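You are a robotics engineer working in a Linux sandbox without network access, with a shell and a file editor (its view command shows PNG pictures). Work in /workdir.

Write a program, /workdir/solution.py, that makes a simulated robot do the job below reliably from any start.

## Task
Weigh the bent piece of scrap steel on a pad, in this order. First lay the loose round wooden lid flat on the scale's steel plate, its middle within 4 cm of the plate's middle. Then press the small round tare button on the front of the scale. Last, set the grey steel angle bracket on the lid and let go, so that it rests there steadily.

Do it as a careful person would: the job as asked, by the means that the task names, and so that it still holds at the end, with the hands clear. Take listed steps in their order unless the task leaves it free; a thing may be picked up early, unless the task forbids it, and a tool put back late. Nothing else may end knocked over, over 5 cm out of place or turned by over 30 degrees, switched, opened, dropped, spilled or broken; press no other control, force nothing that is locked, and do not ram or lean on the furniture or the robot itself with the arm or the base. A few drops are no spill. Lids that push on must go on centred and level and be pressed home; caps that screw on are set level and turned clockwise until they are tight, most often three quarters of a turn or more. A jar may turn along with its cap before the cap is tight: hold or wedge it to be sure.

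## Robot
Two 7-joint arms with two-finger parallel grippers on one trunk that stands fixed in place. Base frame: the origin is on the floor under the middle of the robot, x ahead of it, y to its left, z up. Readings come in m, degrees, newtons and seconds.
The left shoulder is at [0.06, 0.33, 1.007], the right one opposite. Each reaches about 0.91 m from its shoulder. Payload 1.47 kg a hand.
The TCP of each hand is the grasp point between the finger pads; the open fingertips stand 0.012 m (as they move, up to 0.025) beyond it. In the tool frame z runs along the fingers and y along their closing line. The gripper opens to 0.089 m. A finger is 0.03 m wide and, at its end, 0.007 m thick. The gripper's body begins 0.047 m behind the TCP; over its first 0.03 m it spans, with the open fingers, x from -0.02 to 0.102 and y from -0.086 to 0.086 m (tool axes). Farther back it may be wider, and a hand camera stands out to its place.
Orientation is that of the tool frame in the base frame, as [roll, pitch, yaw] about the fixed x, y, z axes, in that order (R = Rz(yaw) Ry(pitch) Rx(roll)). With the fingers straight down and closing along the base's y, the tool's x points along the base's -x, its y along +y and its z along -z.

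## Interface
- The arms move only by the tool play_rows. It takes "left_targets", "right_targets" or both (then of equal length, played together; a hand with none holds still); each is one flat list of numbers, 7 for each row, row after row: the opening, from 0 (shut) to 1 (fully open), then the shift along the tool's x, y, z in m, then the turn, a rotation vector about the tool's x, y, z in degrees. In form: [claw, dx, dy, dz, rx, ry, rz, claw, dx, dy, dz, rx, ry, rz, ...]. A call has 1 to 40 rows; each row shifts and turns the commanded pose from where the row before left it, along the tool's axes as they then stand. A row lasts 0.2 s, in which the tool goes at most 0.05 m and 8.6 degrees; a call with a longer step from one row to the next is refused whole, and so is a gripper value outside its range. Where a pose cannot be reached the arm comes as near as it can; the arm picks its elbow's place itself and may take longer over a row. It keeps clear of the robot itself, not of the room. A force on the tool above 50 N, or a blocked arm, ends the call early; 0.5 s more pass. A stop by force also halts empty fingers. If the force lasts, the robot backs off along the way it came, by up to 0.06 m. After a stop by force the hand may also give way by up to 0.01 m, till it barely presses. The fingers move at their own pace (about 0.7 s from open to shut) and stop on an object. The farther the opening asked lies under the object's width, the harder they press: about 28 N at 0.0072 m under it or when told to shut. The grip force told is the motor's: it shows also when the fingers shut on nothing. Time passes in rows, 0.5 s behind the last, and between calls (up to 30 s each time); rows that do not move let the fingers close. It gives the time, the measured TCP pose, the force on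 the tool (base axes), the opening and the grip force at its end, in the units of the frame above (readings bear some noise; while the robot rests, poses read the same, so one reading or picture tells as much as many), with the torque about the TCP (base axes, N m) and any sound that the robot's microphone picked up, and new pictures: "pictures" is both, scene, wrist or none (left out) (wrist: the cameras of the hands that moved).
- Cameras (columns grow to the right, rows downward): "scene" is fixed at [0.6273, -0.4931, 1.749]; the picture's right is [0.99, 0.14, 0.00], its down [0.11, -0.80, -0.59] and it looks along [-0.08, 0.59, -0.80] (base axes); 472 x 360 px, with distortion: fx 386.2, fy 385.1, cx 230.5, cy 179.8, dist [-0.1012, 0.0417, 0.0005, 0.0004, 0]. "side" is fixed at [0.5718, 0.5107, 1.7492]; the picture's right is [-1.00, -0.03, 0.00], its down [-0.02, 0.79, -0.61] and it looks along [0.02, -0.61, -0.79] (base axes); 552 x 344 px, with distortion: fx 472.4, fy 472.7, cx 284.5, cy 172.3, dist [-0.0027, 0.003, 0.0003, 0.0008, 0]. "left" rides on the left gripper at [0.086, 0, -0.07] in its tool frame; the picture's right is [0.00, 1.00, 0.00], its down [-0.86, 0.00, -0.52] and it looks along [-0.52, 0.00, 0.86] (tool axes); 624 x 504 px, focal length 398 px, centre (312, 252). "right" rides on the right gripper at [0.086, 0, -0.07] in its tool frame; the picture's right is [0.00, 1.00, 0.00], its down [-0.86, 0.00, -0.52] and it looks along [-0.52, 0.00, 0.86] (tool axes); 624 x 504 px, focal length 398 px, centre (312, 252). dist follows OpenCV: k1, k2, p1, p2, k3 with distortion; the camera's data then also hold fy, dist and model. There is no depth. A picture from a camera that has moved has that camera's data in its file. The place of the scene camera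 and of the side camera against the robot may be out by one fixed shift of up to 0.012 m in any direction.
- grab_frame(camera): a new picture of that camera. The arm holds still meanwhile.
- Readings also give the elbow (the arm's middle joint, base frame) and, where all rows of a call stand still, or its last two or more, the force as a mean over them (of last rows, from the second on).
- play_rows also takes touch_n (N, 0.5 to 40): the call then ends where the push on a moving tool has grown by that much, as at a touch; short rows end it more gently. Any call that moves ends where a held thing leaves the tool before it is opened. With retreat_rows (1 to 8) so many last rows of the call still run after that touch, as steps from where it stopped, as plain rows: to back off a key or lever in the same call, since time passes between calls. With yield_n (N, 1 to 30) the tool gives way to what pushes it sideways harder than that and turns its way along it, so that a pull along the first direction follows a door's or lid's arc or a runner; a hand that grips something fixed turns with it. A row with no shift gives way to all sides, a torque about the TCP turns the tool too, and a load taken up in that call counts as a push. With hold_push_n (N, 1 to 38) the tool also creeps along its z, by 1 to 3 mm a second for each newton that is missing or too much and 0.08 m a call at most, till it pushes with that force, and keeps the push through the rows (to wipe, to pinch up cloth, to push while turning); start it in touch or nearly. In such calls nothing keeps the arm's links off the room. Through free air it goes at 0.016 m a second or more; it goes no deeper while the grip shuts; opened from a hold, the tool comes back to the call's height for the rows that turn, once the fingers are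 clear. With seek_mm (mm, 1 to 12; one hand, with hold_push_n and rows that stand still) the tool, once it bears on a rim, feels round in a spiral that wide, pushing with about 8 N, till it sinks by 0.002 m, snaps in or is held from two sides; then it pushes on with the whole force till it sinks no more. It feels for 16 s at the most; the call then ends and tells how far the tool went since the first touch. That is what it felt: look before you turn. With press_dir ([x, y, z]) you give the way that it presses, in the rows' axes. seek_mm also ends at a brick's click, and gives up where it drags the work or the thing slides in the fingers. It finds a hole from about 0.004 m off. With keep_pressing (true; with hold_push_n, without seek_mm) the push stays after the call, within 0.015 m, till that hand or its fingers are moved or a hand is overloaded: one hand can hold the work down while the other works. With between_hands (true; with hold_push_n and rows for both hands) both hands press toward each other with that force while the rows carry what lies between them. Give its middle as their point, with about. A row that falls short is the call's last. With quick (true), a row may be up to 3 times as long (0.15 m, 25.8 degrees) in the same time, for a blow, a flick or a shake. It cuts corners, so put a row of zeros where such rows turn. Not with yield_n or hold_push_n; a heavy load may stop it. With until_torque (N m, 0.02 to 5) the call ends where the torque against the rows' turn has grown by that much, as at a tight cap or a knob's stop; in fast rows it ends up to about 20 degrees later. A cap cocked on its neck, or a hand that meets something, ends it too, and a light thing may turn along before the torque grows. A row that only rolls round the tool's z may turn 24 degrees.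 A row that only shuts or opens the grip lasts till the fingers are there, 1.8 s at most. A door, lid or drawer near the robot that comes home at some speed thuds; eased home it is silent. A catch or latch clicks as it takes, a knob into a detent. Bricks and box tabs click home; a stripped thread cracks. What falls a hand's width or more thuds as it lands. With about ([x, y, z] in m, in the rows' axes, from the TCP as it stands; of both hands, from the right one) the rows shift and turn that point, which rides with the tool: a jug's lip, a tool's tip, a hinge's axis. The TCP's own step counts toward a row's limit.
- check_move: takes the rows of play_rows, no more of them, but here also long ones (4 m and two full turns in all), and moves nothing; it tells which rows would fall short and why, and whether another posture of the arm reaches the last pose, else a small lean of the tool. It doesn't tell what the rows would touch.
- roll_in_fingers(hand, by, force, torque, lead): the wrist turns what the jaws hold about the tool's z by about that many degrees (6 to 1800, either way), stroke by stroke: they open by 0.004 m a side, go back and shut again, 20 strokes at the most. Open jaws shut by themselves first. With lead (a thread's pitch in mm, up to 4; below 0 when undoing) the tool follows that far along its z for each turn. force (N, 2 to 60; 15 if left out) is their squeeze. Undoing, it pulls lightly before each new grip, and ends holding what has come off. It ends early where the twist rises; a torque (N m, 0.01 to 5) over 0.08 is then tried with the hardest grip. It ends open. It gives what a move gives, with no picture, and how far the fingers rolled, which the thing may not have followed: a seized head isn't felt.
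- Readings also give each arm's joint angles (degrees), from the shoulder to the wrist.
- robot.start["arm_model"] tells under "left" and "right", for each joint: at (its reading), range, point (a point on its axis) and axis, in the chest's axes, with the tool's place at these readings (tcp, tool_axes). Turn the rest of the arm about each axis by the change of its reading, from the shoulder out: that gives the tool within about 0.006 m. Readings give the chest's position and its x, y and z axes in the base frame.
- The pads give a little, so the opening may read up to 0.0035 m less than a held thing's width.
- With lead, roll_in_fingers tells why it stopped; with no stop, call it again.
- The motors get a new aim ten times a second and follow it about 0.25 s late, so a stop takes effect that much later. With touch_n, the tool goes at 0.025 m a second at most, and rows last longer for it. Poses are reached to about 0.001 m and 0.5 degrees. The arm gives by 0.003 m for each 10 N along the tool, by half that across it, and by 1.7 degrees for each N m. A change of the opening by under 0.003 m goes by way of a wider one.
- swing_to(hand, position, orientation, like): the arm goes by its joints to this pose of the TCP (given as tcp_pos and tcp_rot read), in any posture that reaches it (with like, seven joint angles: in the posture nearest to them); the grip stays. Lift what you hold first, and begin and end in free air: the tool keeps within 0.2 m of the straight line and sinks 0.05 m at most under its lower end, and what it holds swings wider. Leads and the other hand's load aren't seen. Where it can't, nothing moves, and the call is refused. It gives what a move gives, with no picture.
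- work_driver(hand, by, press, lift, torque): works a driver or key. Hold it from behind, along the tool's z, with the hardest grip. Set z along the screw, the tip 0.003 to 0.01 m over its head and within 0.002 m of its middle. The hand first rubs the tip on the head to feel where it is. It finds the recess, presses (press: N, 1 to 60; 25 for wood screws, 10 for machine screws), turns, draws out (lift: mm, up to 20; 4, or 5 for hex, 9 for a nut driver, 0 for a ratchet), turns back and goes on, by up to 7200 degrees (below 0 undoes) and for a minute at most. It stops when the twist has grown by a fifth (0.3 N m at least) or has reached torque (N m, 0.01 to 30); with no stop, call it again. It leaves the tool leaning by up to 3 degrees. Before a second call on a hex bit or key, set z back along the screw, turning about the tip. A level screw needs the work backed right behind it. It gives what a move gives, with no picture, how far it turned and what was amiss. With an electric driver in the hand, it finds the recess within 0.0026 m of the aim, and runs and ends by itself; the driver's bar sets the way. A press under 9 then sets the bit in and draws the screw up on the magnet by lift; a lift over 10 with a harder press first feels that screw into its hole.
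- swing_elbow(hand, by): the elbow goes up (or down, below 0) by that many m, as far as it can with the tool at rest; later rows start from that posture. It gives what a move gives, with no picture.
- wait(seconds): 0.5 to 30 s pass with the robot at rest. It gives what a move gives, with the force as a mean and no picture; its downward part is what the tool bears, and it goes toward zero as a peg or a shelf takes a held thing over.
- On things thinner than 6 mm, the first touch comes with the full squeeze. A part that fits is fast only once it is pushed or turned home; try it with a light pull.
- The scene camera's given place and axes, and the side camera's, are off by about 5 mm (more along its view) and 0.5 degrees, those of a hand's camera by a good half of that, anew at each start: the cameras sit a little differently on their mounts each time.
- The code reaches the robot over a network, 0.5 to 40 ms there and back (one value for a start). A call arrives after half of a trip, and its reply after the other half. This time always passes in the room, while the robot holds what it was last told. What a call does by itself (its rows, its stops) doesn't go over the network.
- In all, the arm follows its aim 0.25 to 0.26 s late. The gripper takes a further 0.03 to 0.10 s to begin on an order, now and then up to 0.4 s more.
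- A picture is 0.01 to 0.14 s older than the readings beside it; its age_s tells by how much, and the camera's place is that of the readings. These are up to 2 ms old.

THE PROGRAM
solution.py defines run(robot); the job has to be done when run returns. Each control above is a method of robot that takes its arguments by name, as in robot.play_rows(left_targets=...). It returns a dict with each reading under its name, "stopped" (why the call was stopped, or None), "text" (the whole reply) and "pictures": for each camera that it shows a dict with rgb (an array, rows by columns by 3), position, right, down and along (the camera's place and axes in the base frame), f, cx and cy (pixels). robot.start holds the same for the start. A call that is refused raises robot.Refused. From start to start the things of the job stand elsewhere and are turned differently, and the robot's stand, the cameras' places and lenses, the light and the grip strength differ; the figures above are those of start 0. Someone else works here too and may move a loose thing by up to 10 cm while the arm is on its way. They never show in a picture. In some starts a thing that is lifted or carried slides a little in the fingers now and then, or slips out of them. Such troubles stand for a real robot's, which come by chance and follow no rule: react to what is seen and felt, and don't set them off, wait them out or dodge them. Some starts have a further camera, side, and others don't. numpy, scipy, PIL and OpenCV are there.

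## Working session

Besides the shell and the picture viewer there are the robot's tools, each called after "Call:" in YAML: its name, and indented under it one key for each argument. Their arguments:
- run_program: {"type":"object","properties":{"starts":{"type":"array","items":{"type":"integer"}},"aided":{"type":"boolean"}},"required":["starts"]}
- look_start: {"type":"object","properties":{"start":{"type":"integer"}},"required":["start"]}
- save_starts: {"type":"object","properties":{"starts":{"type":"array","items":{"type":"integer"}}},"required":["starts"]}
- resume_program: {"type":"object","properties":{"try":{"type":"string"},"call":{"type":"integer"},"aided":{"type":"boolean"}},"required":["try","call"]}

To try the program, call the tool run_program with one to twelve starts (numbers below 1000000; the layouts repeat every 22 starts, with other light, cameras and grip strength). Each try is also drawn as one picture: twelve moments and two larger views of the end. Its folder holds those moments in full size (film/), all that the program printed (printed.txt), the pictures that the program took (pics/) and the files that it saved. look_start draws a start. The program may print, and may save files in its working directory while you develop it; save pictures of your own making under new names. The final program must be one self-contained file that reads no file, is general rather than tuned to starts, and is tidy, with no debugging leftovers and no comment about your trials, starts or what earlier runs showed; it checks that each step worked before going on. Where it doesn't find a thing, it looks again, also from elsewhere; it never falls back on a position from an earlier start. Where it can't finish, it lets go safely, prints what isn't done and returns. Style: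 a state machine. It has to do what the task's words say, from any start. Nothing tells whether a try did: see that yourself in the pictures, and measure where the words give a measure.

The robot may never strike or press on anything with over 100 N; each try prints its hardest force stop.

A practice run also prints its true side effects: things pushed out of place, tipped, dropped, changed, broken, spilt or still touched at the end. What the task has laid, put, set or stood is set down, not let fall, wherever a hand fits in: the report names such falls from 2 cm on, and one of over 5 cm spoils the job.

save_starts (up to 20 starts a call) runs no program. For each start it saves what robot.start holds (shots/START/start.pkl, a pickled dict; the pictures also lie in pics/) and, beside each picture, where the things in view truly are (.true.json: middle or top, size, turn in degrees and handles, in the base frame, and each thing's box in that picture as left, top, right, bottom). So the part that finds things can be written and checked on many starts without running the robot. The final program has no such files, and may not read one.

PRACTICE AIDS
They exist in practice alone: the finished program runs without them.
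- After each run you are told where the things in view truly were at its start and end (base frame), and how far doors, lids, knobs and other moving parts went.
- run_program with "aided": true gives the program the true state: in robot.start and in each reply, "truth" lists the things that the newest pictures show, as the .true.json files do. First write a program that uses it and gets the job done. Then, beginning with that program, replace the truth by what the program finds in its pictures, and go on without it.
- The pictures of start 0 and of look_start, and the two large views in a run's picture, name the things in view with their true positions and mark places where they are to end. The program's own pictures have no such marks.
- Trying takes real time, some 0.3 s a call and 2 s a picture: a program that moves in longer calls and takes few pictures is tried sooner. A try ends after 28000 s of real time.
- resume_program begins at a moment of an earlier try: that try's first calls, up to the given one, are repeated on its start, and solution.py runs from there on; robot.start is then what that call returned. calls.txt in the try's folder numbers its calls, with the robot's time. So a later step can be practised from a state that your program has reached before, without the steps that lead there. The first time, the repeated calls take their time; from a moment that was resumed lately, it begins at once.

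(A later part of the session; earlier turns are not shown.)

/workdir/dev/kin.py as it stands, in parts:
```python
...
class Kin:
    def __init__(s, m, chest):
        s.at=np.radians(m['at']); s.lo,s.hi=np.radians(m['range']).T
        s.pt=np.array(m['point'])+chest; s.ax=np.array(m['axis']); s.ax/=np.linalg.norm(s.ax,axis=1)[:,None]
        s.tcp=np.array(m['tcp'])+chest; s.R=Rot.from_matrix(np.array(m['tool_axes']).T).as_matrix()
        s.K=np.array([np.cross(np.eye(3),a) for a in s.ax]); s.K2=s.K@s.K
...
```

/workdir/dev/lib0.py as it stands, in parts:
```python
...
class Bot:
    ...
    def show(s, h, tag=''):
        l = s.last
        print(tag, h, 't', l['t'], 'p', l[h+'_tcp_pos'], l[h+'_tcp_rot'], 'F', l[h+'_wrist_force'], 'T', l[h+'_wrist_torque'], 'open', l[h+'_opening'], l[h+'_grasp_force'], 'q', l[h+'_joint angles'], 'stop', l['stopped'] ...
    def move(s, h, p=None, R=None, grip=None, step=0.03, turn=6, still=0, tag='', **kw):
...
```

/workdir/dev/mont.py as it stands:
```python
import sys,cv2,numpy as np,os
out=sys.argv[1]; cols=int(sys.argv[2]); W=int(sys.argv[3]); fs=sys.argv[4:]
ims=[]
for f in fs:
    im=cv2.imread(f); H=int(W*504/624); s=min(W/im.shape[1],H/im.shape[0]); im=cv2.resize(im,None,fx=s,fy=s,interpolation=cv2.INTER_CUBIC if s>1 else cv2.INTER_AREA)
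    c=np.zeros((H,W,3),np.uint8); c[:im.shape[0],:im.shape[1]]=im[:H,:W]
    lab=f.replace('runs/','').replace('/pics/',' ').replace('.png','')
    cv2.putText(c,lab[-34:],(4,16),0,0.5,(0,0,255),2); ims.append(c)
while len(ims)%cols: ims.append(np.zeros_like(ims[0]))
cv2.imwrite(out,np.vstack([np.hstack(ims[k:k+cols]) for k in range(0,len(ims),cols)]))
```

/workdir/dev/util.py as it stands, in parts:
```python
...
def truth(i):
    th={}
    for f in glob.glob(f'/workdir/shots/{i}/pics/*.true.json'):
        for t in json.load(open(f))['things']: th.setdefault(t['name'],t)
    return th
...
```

View /workdir/dev/m.png

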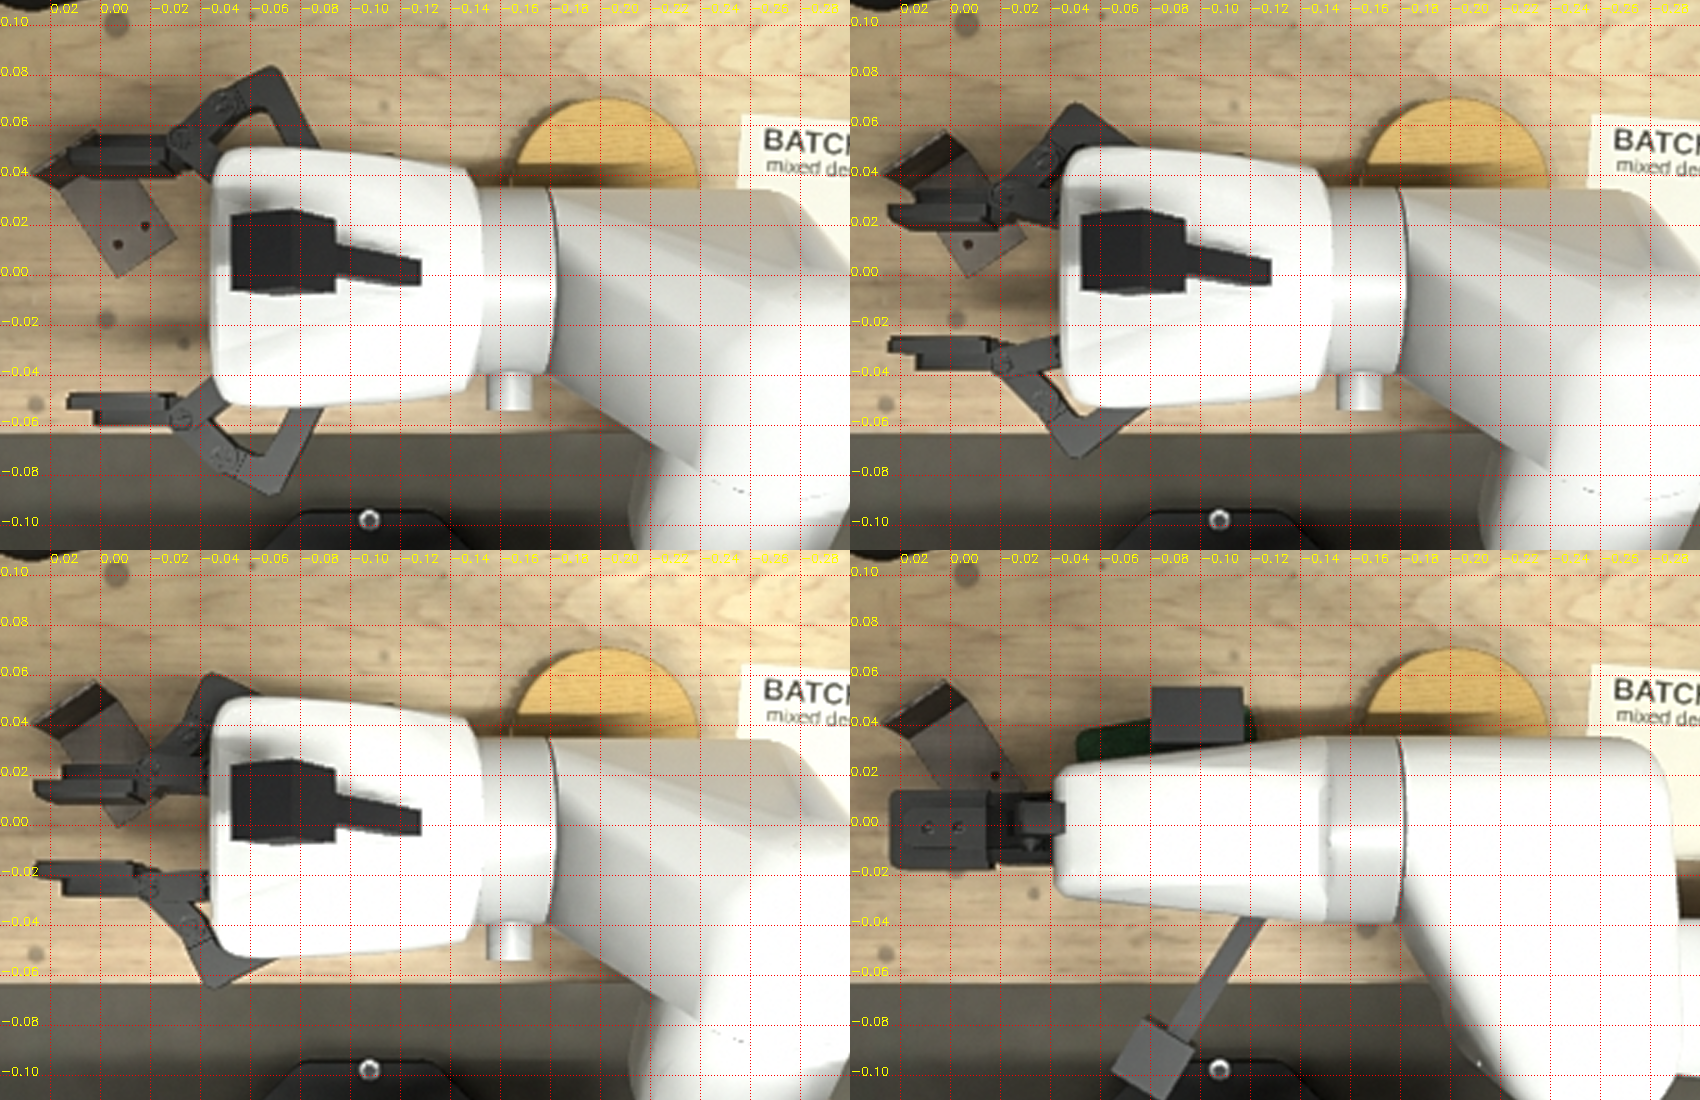

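```bash
mkdir -p /workdir/dev/parts; cd /workdir/dev/parts; cat > 10_head.py <<'E'
"""Weigh the steel bracket on the wooden lid: lid on the plate, tare, bracket on the lid.

The lid is wider than the jaws open. It is therefore slid until it overhangs the bench's edge,
pinched there by its two faces, laid on the plate's front edge and slid to the plate's middle.
"""
from dataclasses import dataclass, field
from itertools import product

import cv2
import numpy as np
from scipy import ndimage, optimize
from scipy.spatial.transform import Rotation

UP = np.array([0.0, 0.0, 1.0])

# Sizes of the things (m). The scale's frame has its origin in the middle of the plate's top,
# x from its front to its back, y to the left and z up.
LID_RADIUS, LID_HEIGHT, LID_RIM = 0.05, 0.025, 0.014
PLATE_DEPTH, PLATE_WIDTH, PLATE_HEIGHT = 0.24, 0.32, 0.105
PANEL_FRONT, PANEL_WIDTH = -0.202, 0.296
PANEL_SLOPE = 30.7
PANEL_NORMAL = np.array([-np.sin(np.radians(PANEL_SLOPE)), 0.0, np.cos(np.radians(PANEL_SLOPE))])
BUTTON = np.array([-0.165, -0.06, -0.0395])
BUTTON_RADIUS = 0.008
LONG_LEG, SHORT_LEG, BRACKET_WIDTH, SHEET = 0.06, 0.045, 0.04, 0.002

# The gripper (m).
FULL_OPENING, FINGER_WIDTH, FINGER_END = 0.0886, 0.03, 0.007


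class Setback(Exception):
    """A step did not go as intended; the state machine looks again and retries."""


# ------------------------------------------------------------------------------------ geometry

def unit(v):
    return v / np.linalg.norm(v)


def flat(v):
    return np.array([v[0], v[1], 0.0])


def at_height(p, z):
    return np.array([p[0], p[1], z])


def direction(heading):
    return np.array([np.cos(np.radians(heading)), np.sin(np.radians(heading)), 0.0])


def heading_of(v):
    return float(np.degrees(np.arctan2(v[1], v[0])))


def wrap(angle):
    return (angle + 180.0) % 360.0 - 180.0


def turn(axis, angle):
    return Rotation.from_rotvec(np.radians(angle) * np.asarray(axis, float)).as_matrix()


def angle_between(first, second):
    return float(np.degrees(Rotation.from_matrix(first.T @ second).magnitude()))


def tool_axes(heading, tilt, roll=0.0):
    """Fingers tilted from straight down toward the heading; at roll 0 the camera is on top."""
    return turn(UP, heading) @ turn([0, 1, 0], -tilt) @ np.diag([1.0, -1.0, -1.0]) @ turn(UP, roll)


def tip_reach(opening):
    """How far the fingertips stand beyond the TCP."""
    return float(np.interp(opening, [0, 0.025, 0.045, 0.065, FULL_OPENING],
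                           [0.0235, 0.025, 0.024, 0.020, 0.012]))


def tip_drop(axes, opening):
    """How far the lowest corner of the fingertips lies under the TCP."""
    return (-tip_reach(opening) * axes[2, 2] + FINGER_WIDTH / 2 * abs(axes[2, 0])
            + (opening / 2 + FINGER_END) * abs(axes[2, 1]))


def solid_distance(*faces):
    """Distance from a convex solid, given the signed distances from its faces."""
    faces = np.stack(faces)
    return np.where(faces.max(0) > 0, np.linalg.norm(np.maximum(faces, 0), axis=0), faces.max(0))


@dataclass
class Frame:
    origin: np.ndarray
    axes: np.ndarray

    def to_base(self, points):
        return np.asarray(points) @ self.axes.T + self.origin

    def to_local(self, points):
        return (np.asarray(points) - self.origin) @ self.axes

    @property
    def heading(self):
        return heading_of(self.axes[:, 0])


def level_frame(origin, heading):
    return Frame(np.asarray(origin, float), turn(UP, heading))

E
cat > 30_arm.py <<'E'

# ------------------------------------------------------------------------------ arms and routes

def hand_balls(opening):
    """Balls (x, y, z, radius; tool frame) that cover the hand. The first eight are the fingers."""
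    half, tip = opening / 2, tip_reach(opening)
    bulge = np.interp(opening, [0, 0.025, 0.045, FULL_OPENING], [0.053, 0.063, 0.071, 0.086])
    bulge_z = np.interp(opening, [0, 0.045, FULL_OPENING], [-0.042, -0.05, -0.068])
    balls = [(x, s * (half + 0.005), tip - back, 0.006)
             for x, s, back in product((-0.01, 0.01), (-1, 1), (0.006, 0.025))]
    for s in (-1, 1):
        balls += [(0, s * (half + 0.004), tip - 0.045, 0.014), (0, s * (bulge - 0.009), bulge_z, 0.01),
                  (0.012, s * 0.04, -0.057, 0.012), (-0.012, s * 0.04, -0.057, 0.012),
                  (0, s * 0.022, -0.09, 0.032), (0, s * 0.012, -0.13, 0.039),
                  (-0.039, s * 0.012, -0.092, 0.018), (-0.039, s * 0.012, -0.107, 0.018)]
    balls += [(0, 0, -0.068, 0.025), (0, 0, -0.165, 0.05), (0, 0, -0.21, 0.04), (0, 0, -0.255, 0.045),
              (0.094, 0, -0.079, 0.023), (0.06, 0, -0.105, 0.014)]
    return np.array(balls)


class Arm:
    """One arm: its kinematics, on batches of postures, and its moves."""

    LINK_RADII = np.array([0.075, 0.065, 0.085, 0.06, 0.055, 0.05, 0.05, 0.055, 0.045, 0.045])

    def __init__(self, robot, side, readings):
        self.robot, self.side, self.readings = robot, side, readings
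        model = robot.start["arm_model"][side]
        chest = Frame(np.array(readings["chest position"]), np.array(readings["chest axes"]).T)
        self.model_at = np.radians(model["at"])
        self.low, self.high = np.radians(model["range"]).T
        self.model_points = chest.to_base(model["point"])
        self.model_joints = np.array([unit(chest.axes @ axis) for axis in model["axis"]])
        self.model_tcp = chest.to_base(model["tcp"])
        self.model_axes = Rotation.from_matrix(chest.axes @ np.array(model["tool_axes"]).T).as_matrix()
        self.shoulder = self.model_points[1]
        self.aim = self.pose
        self.grip = self.opening if self.read("grasp_force") < 3 else 0.0

    def read(self, name):
        return np.array(self.readings[f"{self.side}_{name}"], float)

    @property
    def pose(self):
        return Frame(self.read("tcp_pos"),
                     Rotation.from_euler("xyz", self.read("tcp_rot"), degrees=True).as_matrix())

    @property
    def posture(self):
        return np.radians(self.read("joint angles"))

    @property
    def opening(self):
        return float(self.read("opening"))

    def forward(self, postures):
        """TCP, tool axes, joint points and joint axes of each posture."""
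        rotation = np.tile(np.eye(3), (len(postures), 1, 1))
        shift = np.zeros((len(postures), 3))
        points, joints = [], []
        for point, joint, angle in zip(self.model_points, self.model_joints, (postures - self.model_at).T):
            points.append(rotation @ point + shift)
            joints.append(rotation @ joint)
            cross, angle = np.cross(np.eye(3), joint), angle[:, None, None]
            rotation = rotation @ (np.eye(3) + np.sin(angle) * cross + (1 - np.cos(angle)) * (cross @ cross))
            shift = points[-1] - rotation @ point
        return (rotation @ self.model_tcp + shift, rotation @ self.model_axes,
                np.stack(points, 1), np.stack(joints, 1))

    def inverse(self, postures, origins, axes, rounds):
        """Least-motion steps toward the poses, as the robot takes them; also the error left."""
        for left in range(rounds, -1, -1):
            tcp, tool, points, joints = self.forward(postures)
            twist = Rotation.from_matrix(axes @ tool.transpose(0, 2, 1)).as_rotvec()
            error = np.hstack([origins - tcp, 0.25 * twist])
            if left:
                jt = np.concatenate([np.cross(joints, tcp[:, None] - points), 0.25 * joints], 2)
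                step = (jt @ np.linalg.solve(jt.transpose(0, 2, 1) @ jt + 1e-4 * np.eye(6), error[..., None]))[..., 0]
                step /= np.maximum(1, 2 * np.abs(step).max(1, keepdims=True))
                postures = np.clip(postures + step, self.low, self.high)
        return postures, np.linalg.norm(error, axis=1)

    def outline(self, postures, opening):
        """Centres of the balls round the links, then the centres and radii of those round the hand."""
        tcp, tool, points, joints = self.forward(postures)
        shoulder, elbow, wrist = points[:, 1], points[:, 3], points[:, 5]
        forearm = joints[:, 4] * np.sum((elbow - wrist) * joints[:, 4], 1, keepdims=True)
        links = [shoulder, (shoulder + elbow) / 2, elbow]
        links += [wrist + share * forearm for share in (0.85, 0.65, 0.45, 0.25, 0.0)]
        links += [wrist + side * joints[:, 5] for side in (-0.05, 0.05)]
        balls = hand_balls(opening)
        return np.stack(links, 1), tcp[:, None] + balls[:, :3] @ tool.transpose(0, 2, 1), balls[:, 3]

    def rows_to(self, start, goal, step, spin):
        """Rows along a straight line, with a gentle start and stop where there are several."""
        shift = goal.origin - start.origin
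        twist = Rotation.from_matrix(start.axes.T @ goal.axes).as_rotvec()
        count = int(np.ceil(max(np.linalg.norm(shift) / step, np.degrees(np.linalg.norm(twist)) / spin, 1e-6)))
        shares = np.array([1.0] if count == 1 else [0.35, 0.65] + [1.0] * (count - 2) + [0.65, 0.35])
        shares /= shares.sum()
        rows = []
        for share, done in zip(shares, np.cumsum(shares) - shares):
            axes = start.axes @ Rotation.from_rotvec(twist * done).as_matrix()
            rows.append([self.grip / FULL_OPENING, *(axes.T @ shift * share), *np.degrees(twist * share)])
        return rows

    def play(self, rows, **options):
        """Plays rows in as few calls as possible; gives the reason of a stop, or None."""
        for first in range(0, len(rows), 40):
            values = np.array(rows[first:first + 40], float)
            values[:, 0] = values[:, 0].clip(0, 1)
            self.readings.update(self.robot.play_rows(**{f"{self.side}_targets": values.ravel().tolist()}, **options))
            if self.readings["stopped"]:
                self.aim = self.pose
                return self.readings["stopped"]
        return None

    def move(self, *goals, step=0.03, spin=6.0):
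        """Goes through poses in free air."""
        rows = []
        for start, goal in zip((self.aim, *goals), goals):
            rows += self.rows_to(start, goal, step, spin)
        self.aim = goals[-1]
        stop = self.play(rows)
        if stop:
            raise Setback(f"the {self.side} arm was stopped: {stop}")
        if np.linalg.norm(self.pose.origin - self.aim.origin) > 0.006 or angle_between(self.pose.axes, self.aim.axes) > 3:
            self.aim = self.pose
            raise Setback(f"the {self.side} arm fell short of its aim")

    def shift(self, offset, step=0.02):
        self.move(Frame(self.aim.origin + offset, self.aim.axes), step=step)

    def feel(self, offset, force, step=0.003):
        """Shifts slowly until the push grows by that force; tells whether it did."""
        goal = Frame(self.aim.origin + offset, self.aim.axes)
        rows = self.rows_to(self.aim, goal, step, 6.0)
        self.aim = goal
        return self.play(rows, touch_n=force) is not None

    def set_grip(self, opening, rows=1):
        """Opens or shuts the fingers, evenly over so many rows, and lets them arrive."""
        openings = [*np.linspace(self.grip, opening, rows + 1)[1:], opening, opening]
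        self.grip = opening
        self.play([[width / FULL_OPENING, 0, 0, 0, 0, 0, 0] for width in openings])

    def can_follow(self, goals):
        """Asks the robot whether it can go through these poses from where it is."""
        rows = []
        for start, goal in zip((self.aim, *goals), goals):
            rows += self.rows_to(start, goal, 4.0, 360.0)
        values = np.array(rows, float)
        values[:, 0] = values[:, 0].clip(0, 1)
        answer = self.robot.check_move(**{f"{self.side}_targets": values.ravel().tolist()})
        return "every row is in reach" in answer["text"]

    def swing(self, posture, goal=None):
        """Goes by the joints to a posture, in stretches that keep the tool near a straight line."""
        start = self.posture
        for count in range(1, 9):
            tcp = self.forward(np.linspace(start, posture, 2 * count + 1))[0]
            bow = tcp[1::2] - (tcp[:-1:2] + tcp[2::2]) / 2
            if np.linalg.norm(bow, axis=1).max() < 0.09 and bow[:, 2].min() > -0.03:
                break
        stops = np.linspace(start, posture, count + 1)[1:]
        poses = [Frame(*pose) for pose in zip(*self.forward(stops)[:2])]
        for like, pose in zip(stops, poses[:-1] + [goal or poses[-1]]):
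            angles = Rotation.from_matrix(pose.axes).as_euler("xyz", degrees=True)
            self.readings.update(self.robot.swing_to(hand=self.side, position=pose.origin.tolist(),
                                                     orientation=angles.tolist(), like=np.degrees(like).tolist()))
            self.aim = pose
            if self.readings["stopped"]:
                self.aim = self.pose
                raise Setback(f"the {self.side} arm was stopped: {self.readings['stopped']}")

    def parked(self):
        """The posture in which the arm is high up, to its side and out of the other's way."""
        outward = np.sign(self.shoulder[1])
        origin = self.shoulder + [0.2, 0.2 * outward, 0.32]
        seed = np.radians([[-45.0, -20, 0, 65, 0, 115, -45]])
        return self.inverse(seed, origin, tool_axes(45 * outward, 0, 180), 40)[0][0]


@dataclass
class Route:
    """Poses that one hand goes through; the first is in free air and is reached by a swing."""
    arm: Arm
    poses: list
    opening: float
    cost: float = 0.0
    notes: dict = field(default_factory=dict)


class Planner:
    """Finds the route and the posture that keep best clear of the room, the robot and the joints' ends."""

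    SEEDS = np.radians(list(product((-110, -40, 40, 110), (-45, 35), (-70, 0, 70), [110], (-90, 90), [30], (-90, 90))))
    POLE, POLE_RADIUS, STAND_FRONT, STAND_DROP = np.array([-0.09, 0.0]), 0.025, 0.16, 0.267

    def __init__(self, arms, room):
        self.arms, self.room = arms, room

    def room_to_spare(self, arm, postures, opening, others):
        """For each posture the least gap to anything, less the margin wanted there."""
        links, hand, radii = arm.outline(postures, opening)
        gaps = [self.room.gap(links[:, 2:], True) - arm.LINK_RADII[2:] - 0.01,
                3 * (self.room.gap(hand[:, 8:]) - radii[8:] - 0.004),
                4 * (self.room.clutter_gap(hand[:, :8]) - radii[:8] - 0.002)]
        far = np.concatenate([links[:, 4:], hand[:, 8:]], 1)
        far_radii = np.concatenate([arm.LINK_RADII[4:], radii[8:]])
        for each in self.arms:
            column = np.linalg.norm(far[..., :2] - each.shoulder[:2], axis=2) - 0.065
            gaps.append(solid_distance(column, far[..., 2] - each.shoulder[2] - 0.05) - far_radii - 0.015)
        gaps.append(np.linalg.norm(far[..., 6:, :] - links[:, 1:2], axis=2) - far_radii[6:] - 0.07)
        every = np.concatenate([links[:, 1:4], far], 1)
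        every_radii = np.concatenate([arm.LINK_RADII[1:4], far_radii])
        gaps.append(np.linalg.norm(every[..., :2] - self.POLE, axis=2) - self.POLE_RADIUS - every_radii - 0.01)
        gaps.append(solid_distance(every[..., 0] - self.STAND_FRONT,
                                   every[..., 2] - arm.shoulder[2] + self.STAND_DROP) - every_radii - 0.015)
        for centre, radius in others:
            gaps.append(np.linalg.norm(every - centre, axis=2) - every_radii - radius - 0.015)
        return np.concatenate(gaps, 1).min(1)

    def other_arm(self, arm):
        other = next(each for each in self.arms if each is not arm)
        links, hand, _ = other.outline(other.posture[None], FULL_OPENING)
        return [*zip(links[0, :8], other.LINK_RADII), (hand[0, -6], 0.11), (hand[0, -4], 0.06)]

    def follow(self, arm, routes, from_here):
        """Plays the routes on the model from many postures; gives (cost, route, first posture)."""
        seeds = arm.posture[None] if from_here else np.vstack([arm.posture, self.SEEDS])
        which = np.repeat(np.arange(len(routes)), len(seeds))
        origins = np.array([[pose.origin for pose in route.poses] for route in routes])
        axes = np.array([[pose.axes for pose in route.poses] for route in routes])
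        opening, others = max(route.opening for route in routes), self.other_arm(arm)
        first, error = arm.inverse(np.tile(seeds, (len(routes), 1)), origins[which, 0], axes[which, 0], 16)
        keep = np.unique(np.column_stack([which, np.round(first / 0.5), error < 1e-3]), axis=0, return_index=True)[1]
        keep = keep[error[keep] < 1e-3]
        which, first = which[keep], first[keep]
        postures, worst = first, np.zeros(len(which))
        for leg in range(origins.shape[1] - 1):
            shift = origins[:, leg + 1] - origins[:, leg]
            twist = Rotation.from_matrix(axes[:, leg].transpose(0, 2, 1) @ axes[:, leg + 1]).as_rotvec()
            length = np.linalg.norm(shift, axis=1) + 0.25 * np.linalg.norm(twist, axis=1)
            count = int(length.max() / 0.03) + 1
            for share in np.linspace(0, 1, count + 1)[1:]:
                if not len(which):
                    return []
                moved, error = arm.inverse(postures, origins[which, leg] + share * shift[which],
                                           axes[which, leg] @ Rotation.from_rotvec(share * twist[which]).as_matrix(), 3)
                haste = np.abs(moved - postures).max(1) / (length[which] / count + 0.002)
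                slack = np.degrees(np.minimum(moved - arm.low, arm.high - moved).min(1))
                spare = self.room_to_spare(arm, moved, opening, others)
                strain = (np.clip(1 - spare / 0.04, 0, None) ** 2 * 3 + np.clip(1 - slack / 20, 0, None) ** 2 * 2
                          + np.clip(haste / 10 - 0.6, 0, None) ** 2)
                keep = (error < 1e-3) & (spare > 0) & (slack > 3) & (haste < 25)
                which, first, postures = which[keep], first[keep], moved[keep]
                worst = np.maximum(worst, strain)[keep]
        travel = np.abs(first - arm.posture) @ [0.15, 0.15, 0.12, 0.1, 0.08, 0.08, 0.05]
        return [(routes[index].cost + cost, routes[index], posture)
                for index, cost, posture in zip(which, worst + travel, first)]

    def rank(self, routes, from_here=False):
        ranked = []
        for arm in self.arms:
            own = [route for route in routes if route.arm is arm]
            if own:
                ranked += self.follow(arm, own, from_here)
        return sorted(ranked, key=lambda entry: entry[0])

E
cat > 20_room.py <<'E'

# ------------------------------------------------------------------------------------ the room

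class Room:
    """What has been seen of the bench, the scale and the other things on the bench."""

    LOW_THINGS, TALL_THINGS, CLEAR_DEPTH = 0.035, 0.28, 0.26

    def __init__(self):
        self.edge = None      # frame on the bench's front edge, x pointing into the bench
        self.scale = None
        self.clutter = None   # map of the distance from the things that are not to be touched
        self.posts = []       # (foot, radius, height) of the lid or the bracket, where they are in the way

    @property
    def top(self):
        return self.edge.origin[2]

    def clutter_gap(self, points):
        """Distance from the loose things; those at the back of the bench are taken to be tall."""
        gap = np.full(points.shape[:-1], 1.0)
        if self.clutter is not None:
            deep = self.edge.to_local(points)[..., 0] > self.CLEAR_DEPTH
            height = np.where(deep, self.TALL_THINGS, self.LOW_THINGS)
            gap = solid_distance(self.clutter.sample(points), points[..., 2] - self.top - height)
        for foot, radius, height in self.posts:
            aside = np.linalg.norm(points[..., :2] - foot[:2], axis=-1) - radius
            gap = np.minimum(gap, solid_distance(aside, points[..., 2] - foot[2] - height))
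        return gap

    def scale_gap(self, points):
        local = self.scale.to_local(points)
        x, y, z = np.moveaxis(local, -1, 0)
        plate = solid_distance(abs(x) - PLATE_DEPTH / 2, abs(y) - PLATE_WIDTH / 2, z)
        panel = solid_distance(PANEL_FRONT - x, x, abs(y) - PANEL_WIDTH / 2, z, (local - BUTTON) @ PANEL_NORMAL + 0.003)
        button = np.linalg.norm(local - BUTTON, axis=-1) - BUTTON_RADIUS - 0.004
        display = solid_distance(0.1 - x, abs(y) - 0.11, z - 0.33)
        return np.minimum.reduce([plate, panel, button, display])

    def gap(self, points, wary=False):
        """Distance from everything; when wary, the whole bench counts as covered with low things."""
        x, _, z = np.moveaxis(self.edge.to_local(points), -1, 0)
        gaps = [solid_distance(-x, z), self.clutter_gap(points)]
        if wary:
            gaps.append(solid_distance(0.02 - x, z - self.LOW_THINGS))
        if self.scale is not None:
            back = self.edge.to_local(self.scale.to_base([0.18, 0, 0]))[0]
            gaps += [self.scale_gap(points), back - x]
        return np.minimum.reduce(gaps)

E
cd ..; cat > t_plan.py <<'E'
from util import *
import time
for f in ['10_head','20_room','30_arm']: exec(open(f'parts/{f}.py').read())
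class FR: pass
def setup(i):
    s=start(i); th=truth(i); r=FR(); r.start=s; rd=dict(s)
    arms=[Arm(r,h,rd) for h in('left','right')]
    room=Room(); hd=th['sample scale pan']['yaw']+90
    lid=np.array(th['lid']['centre'])
    room.edge=level_frame(at_height(lid-0.13*direction(hd),0.9),hd); room.scale=level_frame(th['sample scale pan']['top'],hd)
    for a in arms:
        q=a.parked(); rd[a.side+'_joint angles']=np.degrees(q)
    return arms,room,th
def pinch_routes(arms,room,spots):
    routes=[]
    for arm,spot,slant,roll,side in product(arms,spots,(-45,-30,-15,0,15,30,45),(-90,90),(-0.04,0.04)):
        lid=level_frame(room.edge.to_base([0.022,spot,0]),room.edge.heading)
        axes=tool_axes(slant,90,roll)
        out=0.022+0.003+0.015*abs(np.sin(np.radians(slant)))
        tip=np.array([-out,0.012*np.sin(np.radians(slant)),0.0125]); tcp=tip-0.025*axes[:,2]
        def hand(f,off=(0,0,0)): return Frame(f.to_base(tcp)+lid.axes@off,f.axes@axes)
        lay=Frame(room.scale.to_base([-0.12+0.027,side,0.0465*np.sin(np.radians(10))]),room.scale.axes@turn([0,1,0],10))
        poses=[hand(lid,(-0.04,0,0.22)),hand(lid,(-0.04,0,0)),hand(lid),hand(lid,(0,0,0.03)),hand(lid,(0.03,0,0.13)),hand(lay,(-0.06,0,0.05)),hand(lay),hand(lay,(-0.05,0,0.01)),hand(lay,(-0.08,0,0.18))]
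        routes.append(Route(arm,poses,0.05,(slant/45)**2+abs(spot)*10,dict(spot=spot,slant=slant,roll=roll,side=side)))
    return routes
if __name__=='__main__':
  for i in [0,1,2,3,4,7,9,12]:
    arms,room,th=setup(i); t=time.time()
    if i==0: print([(np.degrees(a.posture).round(),a.forward(a.posture[None])[0]) for a in arms])
    pl=Planner(arms,room); rk=pl.rank(pinch_routes(arms,room,[0]))
    print(i,len(rk),'%.1fs'%(time.time()-t)); seen=set()
    for c,r,q in rk:
        k=(r.arm.side,r.notes['slant'],r.notes['roll'])
        if k in seen or len(seen)>3: continue
        seen.add(k); print('   %.2f'%c,r.arm.side,r.notes,np.degrees(q).round())
E
python3 t_plan.py
```

```text
[(array([ -17.,  -15.,  -19.,   66.,   -6.,  128., -173.]), array([[0.26  , 0.53  , 1.3271]])), (array([ -17.,  -15.,  -19.,   66.,   -6.,  128., -173.]), array([[ 0.26  , -0.53  ,  1.3271]]))]
0 104 7.1s
   0.74 left {'spot': 0, 'slant': -15, 'roll': -90, 'side': -0.04} [  25.  -10.   57.  129.  -97.   66. -143.]
   0.75 left {'spot': 0, 'slant': 0, 'roll': -90, 'side': 0.04} [  30.   14.   65.  116.  -98.  100. -148.]
   0.80 left {'spot': 0, 'slant': 0, 'roll': 90, 'side': -0.04} [ 36.  11.  57. 116. -96.  98.  32.]
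   0.89 left {'spot': 0, 'slant': -15, 'roll': 90, 'side': -0.04} [ 22. -10.  60. 129. -96.  66.  37.]
1 26 2.1s
   1.40 left {'spot': 0, 'slant': -30, 'roll': -90, 'side': -0.04} [  11.   16.   84.  121. -117.   77. -148.]
   3.35 right {'spot': 0, 'slant': -30, 'roll': -90, 'side': -0.04} [-11.  65. 137. 152. -46. 177.  82.]
   3.71 right {'spot': 0, 'slant': -45, 'roll': 90, 'side': -0.04} [  73.  -35.   18.  153.  -59.  121. -145.]
2 101 3.7s
   0.74 left {'spot': 0, 'slant': -15, 'roll': -90, 'side': -0.04} [  23.  -13.   65.  129.  -90.   69. -145.]
   0.82 left {'spot': 0, 'slant': 0, 'roll': 90, 'side': -0.04} [ 48.  11.  52. 115. -92. 103.  33.]
   0.90 left {'spot': 0, 'slant': -15, 'roll': 90, 'side': -0.04} [ 23. -13.  65. 129. -90.  69.  35.]
   0.95 left {'spot': 0, 'slant': 0, 'roll': -90, 'side': 0.04} [  48.   11.   52.  115.  -92.  103. -147.]
3 128 5.8s
   0.67 left {'spot': 0, 'slant': 0, 'roll': 90, 'side': -0.04} [ 11.  -6.  58. 127. -73. 107.  35.]
   0.79 left {'spot': 0, 'slant': 15, 'roll': 90, 'side': -0.04} [ 42.  11.  29. 111. -71. 126.  39.]
   0.86 left {'spot': 0, 'slant': -15, 'roll': 90, 'side': -0.04} [ 37. -19.  31. 140. -78.  91.  33.]
   1.11 left {'spot': 0, 'slant': 30, 'roll': 90, 'side': -0.04} [ 65.  21.  -1.  96. -63. 132.  37.]
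4 60 3.8s
   0.78 left {'spot': 0, 'slant': -15, 'roll': -90, 'side': -0.04} [  22.   10.   68.  119. -106.   82. -147.]
   0.93 left {'spot': 0, 'slant': -15, 'roll': 90, 'side': -0.04} [  45.    5.   43.  119. -103.   78.   34.]
   1.27 right {'spot': 0, 'slant': -30, 'roll': -90, 'side': -0.04} [ 88. -37.   1. 156. -74. 114.  33.]
   1.52 left {'spot': 0, 'slant': -30, 'roll': 90, 'side': -0.04} [  -7.   50.  105.  133. -139.   95.   17.]
7 18 2.3s
   2.32 right {'spot': 0, 'slant': 0, 'roll': 90, 'side': -0.04} [  69.  -51.   55.  150.  -46.   94. -161.]
   2.47 right {'spot': 0, 'slant': 0, 'roll': -90, 'side': -0.04} [ 73. -47.  53. 150. -48.  98.  22.]
   3.45 left {'spot': 0, 'slant': 30, 'roll': -90, 'side': -0.04} [-101.  -40. -130.   79.  -84.  155. -140.]
   4.58 right {'spot': 0, 'slant': 15, 'roll': -90, 'side': 0.04} [ 95. -55.  41. 159. -54.  94.  19.]
9 93 5.9s
   0.73 left {'spot': 0, 'slant': -15, 'roll': -90, 'side': -0.04} [  12.   -8.   63.  127. -102.   61. -142.]
   0.80 left {'spot': 0, 'slant': 0, 'roll': 90, 'side': -0.04} [ 62.   8.  22. 115. -96.  86.  32.]
   0.80 left {'spot': 0, 'slant': 0, 'roll': -90, 'side': 0.04} [  17.   20.   74.  116. -106.  100. -150.]
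   0.89 left {'spot': 0, 'slant': -15, 'roll': 90, 'side': -0.04} [  12.   -8.   63.  127. -102.   61.   38.]
12 94 3.7s
   0.69 left {'spot': 0, 'slant': 0, 'roll': 90, 'side': -0.04} [ 19.   4.  59. 121. -73. 120.  38.]
   0.80 left {'spot': 0, 'slant': 15, 'roll': 90, 'side': -0.04} [ 73.  14.   1. 106. -65. 127.  38.]
   1.12 left {'spot': 0, 'slant': 30, 'roll': 90, 'side': -0.04} [ 82.  26. -17.  90. -57. 133.  35.]
   1.45 left {'spot': 0, 'slant': 30, 'roll': -90, 'side': -0.04} [  82.   26.  -17.   90.  -57.  133. -145.]
```

```bash
cd /workdir/dev; cat > e4.py <<'E'
def tr(job,name):
    for t in job.readings.get('truth',[]):
        if t['name']==name and t.get('size',[0.1])[0]>0.05: return t
def run(robot):
    import time
    class J: pass
    job=J(); job.readings=rd=dict(robot.start)
    arms=[Arm(robot,h,rd) for h in('left','right')]
    room=Room(); pl=Planner(arms,room)
    pan=tr(job,'sample scale pan'); hd=pan['yaw']+90
    lid=np.array(tr(job,'lid')['centre'])
    room.edge=level_frame(at_height(lid-0.13*direction(hd),0.9),hd); room.scale=level_frame(pan['top'],hd)
    def show(a,tag,pic=False):
        if pic:
            for c in ('scene','side',a.side): rd.update(robot.grab_frame(camera=c))
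            rd.update(robot.grab_frame(camera='scene'))
        t=tr(job,'lid')
        print(tag,a.side,'t',rd['t'],'err',((a.pose.origin-a.aim.origin)*1000).round(1),round(angle_between(a.pose.axes,a.aim.axes),1),'p',a.pose.origin,'F',a.read('wrist_force'),'o',a.opening,a.read('grasp_force'),'q',np.degrees(a.posture).round(),rd['stopped'],'LID',t and (t['centre'],t['tilt'],t['yaw']), [k for k in rd['text'].split('\n') if 'sound' in k or 'heard' in k])
    def enter(routes):
        rk=pl.rank(routes)
        for c,r,q in rk[:8]:
            print('try',round(c,2),r.arm.side,r.notes,np.degrees(q).round())
            for o in arms:
                if o is not r.arm and np.abs(o.posture-o.parked()).max()>0.1: o.swing(o.parked())
            try: r.arm.swing(q,r.poses[0])
            except robot.Refused as e: print('refused',e); continue
            show(r.arm,'entered')
            if r.arm.can_follow(r.poses[1:]): return r
            print('cannot follow')
    for a in arms: a.swing(a.parked()); show(a,'parked')
    def push_routes(a,b,z,tilts,roll):
        d=unit(flat(b-a)); out=[]
        for arm,tilt in product(arms,tilts):
            ax=tool_axes(heading_of(d),tilt,roll); o=0.056
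            lead=tip_reach(o)*np.sin(np.radians(tilt))+0.015*np.cos(np.radians(tilt))+np.sqrt(0.05**2-(o/2)**2)
            H=lambda p,back,up: Frame(at_height(p-d*(lead+back),z+0.004+tip_drop(ax,o)+up),ax)
            out.append(Route(arm,[H(a,0.012,0.2),H(a,0.012,0.035),H(a,0.012,0),H(b,0,0),H(b,0.012,0),H(b,0.02,0.2)],o,0,dict(tilt=tilt)))
        return out
    def push(r):
        a=r.arm; a.grip=r.opening; a.move(r.poses[1]); show(a,'above',True)
        print(a.feel(r.poses[2].origin-a.aim.origin,4)); show(a,'down')
        a.move(r.poses[3],step=0.008); show(a,'pushed',True)
        a.move(*r.poses[4:]); show(a,'up')
    push(enter(push_routes(lid,room.edge.to_base([0.022,0,0]),0.9,[0],0)))
    routes=[]
    for arm,spot,slant,roll,side in product(arms,[0],(-45,-30,-15,0,15,30,45),(-90,90),(0.03,)):
        L=level_frame(room.edge.to_base([0.022,spot,0]),room.edge.heading)
        axes=tool_axes(slant,90,roll)
        out=0.022+0.003+0.015*abs(np.sin(np.radians(slant)))
        tip=np.array([-out,0.012*np.sin(np.radians(slant)),0.0135]); tcp=tip-0.025*axes[:,2]
        def hand(f,off=(0,0,0)): return Frame(f.to_base(tcp)+L.axes@off,f.axes@axes)
        lay=Frame(room.scale.to_base([-0.12+0.027,side,0.0465*np.sin(np.radians(10))]),room.scale.axes@turn([0,1,0],10))
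        poses=[hand(L,(-0.04,0,0.22)),hand(L,(-0.04,0,0)),hand(L),hand(L,(0,0,0.03)),hand(L,(0.03,0,0.13)),hand(lay,(-0.06,0,0.05)),hand(lay,(0,0,0.015)),hand(lay),hand(lay,(-0.05,0,0.01)),hand(lay,(-0.08,0,0.18))]
        routes.append(Route(arm,poses,0.05,(slant/45)**2+abs(spot)*10,dict(spot=spot,slant=slant,roll=roll,side=side)))
    r=enter(routes); a=r.arm; P=r.poses
    a.grip=0.05; a.move(P[1]); show(a,'standoff',True)
    print(a.feel(P[2].origin-a.aim.origin+room.edge.axes[:,0]*0.008,3)); show(a,'touch edge',True); print('vs plan',a.pose.origin-P[2].origin)
    a.shift(-0.003*room.edge.axes[:,0]); show(a,'back')
    a.set_grip(0.0,3); show(a,'shut',True)
    a.move(P[3],step=0.01); show(a,'lifted',True)
    a.move(*P[4:7]); show(a,'over',True)
    print(a.feel(-UP*0.025,2.5)); show(a,'touch',True); print('vs plan',a.pose.origin-P[7].origin)
    a.grip=0.024; a.set_grip(0.06,6); show(a,'open',True)
    a.move(P[8],step=0.01); show(a,'out',True); a.move(P[9])
    lid=np.array(tr(job,'lid')['centre'])
    push(enter(push_routes(lid,room.scale.origin,1.005,[35,45,55],0)))
    routes=[]
    n=room.scale.axes@PANEL_NORMAL; b=room.scale.to_base(BUTTON)
    for arm in arms:
        ax=tool_axes(hd,PANEL_SLOPE,0); H=lambda k: Frame(b+n*(k+tip_reach(0)),ax)
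        routes.append(Route(arm,[H(0.2),H(0.06),H(0.008),H(0.2)],0))
    r=enter(routes); a=r.arm; a.grip=0; a.move(r.poses[1]); show(a,'near',True); a.move(r.poses[2])
    for k in range(7):
        print(a.feel(-n*0.002,8)); show(a,'press'); print((a.pose.origin-b)@n-tip_reach(0), tr(job,'sample scale tare button') , [t.get('now') for t in rd['truth'] if 'tare' in t['name']])
        if rd['stopped']: print(rd['text']); break
    a.move(r.poses[1]); show(a,'done',True)
E
cat parts/10_head.py parts/20_room.py parts/30_arm.py e4.py > ../solution.py
```

```text
(no output)
```

Call:
run_program:
  starts: [0]
  aided: true

```text
start 0: the program crashed; ended at 52 s after 61 calls; force stops 0; side effects: none; picture: runs/006_start0/film.png
truly, at the start (base frame, m): lid middle [0.51, -0.15, 0.913], turned 90.0 degrees; sample scale pan top [0.83, 0.07, 1.005], turned -90.0 degrees; sample scale tare button middle [0.666, 0.01, 0.964], slid to -0.0 (shut 0.0, open 0.002); steel angle bracket middle [0.502, 0.115, 0.922], turned 34.0 degrees; sponge middle [0.49, 0.0, 0.916]
truly, at the end (base frame, m): lid middle [0.739, 0.102, 1.018], turned 90.0 degrees; sample scale pan top [0.83, 0.07, 1.005], turned -90.0 degrees; sample scale tare button middle [0.666, 0.01, 0.964], slid to -0.0 (shut 0.0, open 0.002); steel angle bracket middle [0.502, 0.115, 0.922], turned 34.0 degrees; sample scale middle [0.81, 0.07, 1.11], turned -90.0 degrees; sponge middle [0.49, 0.0, 0.916]; spray bottle trigger middle [0.93, -0.163, 1.125], turned to -0.0 degrees (shut 0.0, open 20.0); rubber stamp middle [0.73, -0.22, 0.939], turned -90.0 degrees
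truly, parts that move: sample scale tare button slides from 0 (shut) to 2 (open) mm: -0 at the start, -0 to -0 on the way, -0 at the end; left sample bench drawer slides from 0 (shut) to 415 (open) mm: 0 at the start, 0 to 0 on the way, 0 at the end; spray bottle trigger turns from 0 (shut) to 20 (open) degrees: -0 at the start, -0 to -0 on the way, -0 at the end
1.6 -0.2] o 0.056 0.1 q [ 73. -44.  14. 160. -77.  93.  27.] None LID ([0.403, -0.15, 0.913], 0, 90.0) []
standoff right t 28.5 err [-1.  -0.2  0.5] 0.2 p [ 0.308  -0.1468  0.914 ] F [-0.7  0.7 -0.4] o 0.05 0.1 q [ 66.   2.  23. 162. -77.  94.  76.] None LID ([0.403, -0.15, 0.913], 0, 90.0) []
True
touch edge right t 32.6 err [0. 0. 0.] 0.0 p [ 0.354  -0.1459  0.9127] F [-1.3  0.3 -0.6] o 0.05 0.3 q [ 60.   3.  17. 161. -88.  92.  75.] None LID ([0.403, -0.15, 0.913], 0, 90.0) []
vs plan [ 0.00503043  0.00073535 -0.0008    ]
back right t 33.4 err [ 0.2 -1.3  0.6] 0.1 p [ 0.3512 -0.1472  0.9133] F [-0.2 -0.6  0.2] o 0.05 0.1 q [ 61.   3.  18. 162. -87.  92.  75.] None LID ([0.403, -0.15, 0.913], 0, 90.0) []
shut right t 35.3 err [-0.3 -1.3  0.3] 0.1 p [ 0.3507 -0.1472  0.913 ] F [ 0.4 -0.2  0. ] o 0.026 27.9 q [ 61.   3.  18. 162. -87.  92.  75.] None LID ([0.404, -0.15, 0.913], 0, 90.0) []
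lifted right t 37.1 err [-0.5 -0.7  1.5] 0.3 p [ 0.3485 -0.1473  0.945 ] F [-0.2 -0.3  0. ] o 0.026 27.3 q [ 61.  -6.  18. 164. -86.  90.  68.] None LID ([0.401, -0.15, 0.945], 0, 90.0) []
over right t 42.7 err [-1.  -0.7 -0.8] 0.3 p [0.6861 0.1027 1.0498] F [-0.1  0.7 -0.7] o 0.0252 26.9 q [ 45.  40.   6.  76. -96.  64.  21.] None LID ([0.742, 0.101, 1.04], 9, 91.0) []
True
touch right t 45.3 err [0. 0. 0.] 0.0 p [0.6863 0.1033 1.0333] F [-0.3  0.   0.9] o 0.0252 27.5 q [ 45.  41.   5.  76. -97.  65.  24.] None LID ([0.743, 0.101, 1.024], 9, 91.0) []
vs plan [-8.19470475e-04 -6.46475863e-05 -2.27818269e-03]
open right t 47.9 err [-0.1  0.2  0. ] 0.7 p [0.6862 0.1035 1.0333] F [ 0.4  0.7 -0.6] o 0.0605 0.1 q [ 45.  41.   5.  76. -96.  64.  23.] None LID ([0.739, 0.102, 1.018], 0, 90.0) []
out right t 50.1 err [ 0.4 -0.3 -1.1] 0.4 p [0.6375 0.1031 1.0445] F [-0.8 -0.6 -0.3] o 0.0605 0.0 q [ 48.  34.   6.  86. -95.  68.  25.] None LID ([0.739, 0.102, 1.018], 0, 90.0) []
Traceback (most recent call last):
  File "solution.py", line 496, in run
    push(enter(push_routes(lid,room.scale.origin,1.005,[35,45,55],0)))
    ~~~~^^^^^^^^^^^^^^^^^^^^^^^^^^^^^^^^^^^^^^^^^^^^^^^^^^^^^^^^^^^^^^
  File "solution.py", line 470, in push
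    a=r.arm; a.grip=r.opening; a.move(r.poses[1]); show(a,'above',True)
      ^^^^^
AttributeError: 'NoneType' object has no attribute 'arm'
```

```bash
cd /workdir; head -16 runs/006_start0/printed.txt | cut -c1-260; ls runs/006_start0/pics/*right.png | tr '\n' ' '; python3 dev/mont.py dev/m.png 4 420 $(ls runs/006_start0/pics/*right.png | grep -v 000_ | sed -n '1p;2p;3p;5p;7p;10p')  $(ls runs/006_start0/pics/*side.png | grep -v 000_ | sed -n '5p;9p')
```

```text
parked left t 3.0 err [-0.4 -0.1  0.1] 0.2 p [0.2596 0.5299 1.3272] F [-0.5  1.3  0.2] o 0.0886 0.1 q [ -15.  -15.  -20.   66.   -6.  128. -173.] None LID ([0.51, -0.15, 0.913], 0, 90.0) []
parked right t 5.6 err [ 0.7 -0.1  0. ] 0.2 p [ 0.2607 -0.5301  1.3271] F [-0.5  0.9  0.2] o 0.0886 0.1 q [ -15.  -15.  -20.   66.   -6.  128. -173.] None LID ([0.51, -0.15, 0.913], 0, 90.0) []
try 0.34 right {'tilt': 0} [   4.   18.   20.   69.   -6.   94. -157.]
entered right t 7.3 err [ 1.4  0.6 -0.8] 0.4 p [ 0.5798 -0.1494  1.125 ] F [-0.1  0.   0.4] o 0.0886 0.1 q [   5.   19.   20.   68.   -6.   95. -157.] None LID ([0.51, -0.15, 0.913], 0, 90.0) []
above right t 10.2 err [-0.   0.9  0.3] 0.1 p [ 0.5784 -0.1491  0.9611] F [ 0.3  0.4 -0.5] o 0.056 0.0 q [   2.   16.   19.   98.   -6.   66. -157.] None LID ([0.51, -0.15, 0.913], 0, 90.0) []
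False
down right t 13.6 err [ 0.7 -1.2 -0.1] 0.2 p [ 0.5791 -0.1512  0.9257] F [ 0.4  0.6 -0.6] o 0.056 0.0 q [   2.   18.   19.  102.   -7.   61. -157.] None LID ([0.51, -0.15, 0.913], 0, 90.0) []
pushed right t 17.5 err [ 0.6 -0.2  1.5] 0.2 p [ 0.459  -0.1502  0.9273] F [ 0.4  0.6 -0.2] o 0.056 0.0 q [   2.   -4.   21.  128.    2.   56. -157.] None LID ([0.403, -0.15, 0.913], 0, 90.0) []
up right t 20.1 err [-0.5 -0.5 -1.4] 0.1 p [ 0.4779 -0.1505  1.1244] F [ 0.2  0.4 -0.5] o 0.056 0.1 q [   3.   -4.   20.   95.    1.   89. -158.] None LID ([0.403, -0.15, 0.913], 0, 90.0) []
try 0.92 right {'spot': 0, 'slant': -15, 'roll': -90, 'side': 0.03} [ 72. -44.  15. 160. -77.  92.  27.]
entered right t 26.0 err [-0.4 -0.3  0.2] 0.2 p [ 0.3086 -0.1469  1.1337] F [ 0.3 -1.6 -0.2] o 0.056 0.1 q [ 73. -44.  14. 160. -77.  93.  27.] None LID ([0.403, -0.15, 0.913], 0, 90.0) []
standoff right t 28.5 err [-1.  -0.2  0.5] 0.2 p [ 0.308  -0.1468  0.914 ] F [-0.7  0.7 -0.4] o 0.05 0.1 q [ 66.   2.  23. 162. -77.  94.  76.] None LID ([0.403, -0.15, 0.913], 0, 90.0) []
True
touch edge right t 32.6 err [0. 0. 0.] 0.0 p [ 0.354  -0.1459  0.9127] F [-1.3  0.3 -0.6] o 0.05 0.3 q [ 60.   3.  17. 161. -88.  92.  75.] None LID ([0.403, -0.15, 0.913], 0, 90.0) []
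vs plan [ 0.00503043  0.00073535 -0.0008    ]
back right t 33.4 err [ 0.2 -1.3  0.6] 0.1 p [ 0.3512 -0.1472  0.9133] F [-0.2 -0.6  0.2] o 0.05 0.1 q [ 61.   3.  18. 162. -87.  92.  75.] None LID ([0.403, -0.15, 0.913], 0, 90.0) []
runs/006_start0/pics/000_right.png runs/006_start0/pics/009_right.png runs/006_start0/pics/016_right.png runs/006_start0/pics/027_right.png runs/006_start0/pics/032_right.png runs/006_start0/pics/038_right.png runs/006_start0/pics/043_right.png runs/006_start0/pics/049_right.png runs/006_start0/pics/054_right.png runs/006_start0/pics/059_right.png runs/006_start0/pics/064_right.png 
```

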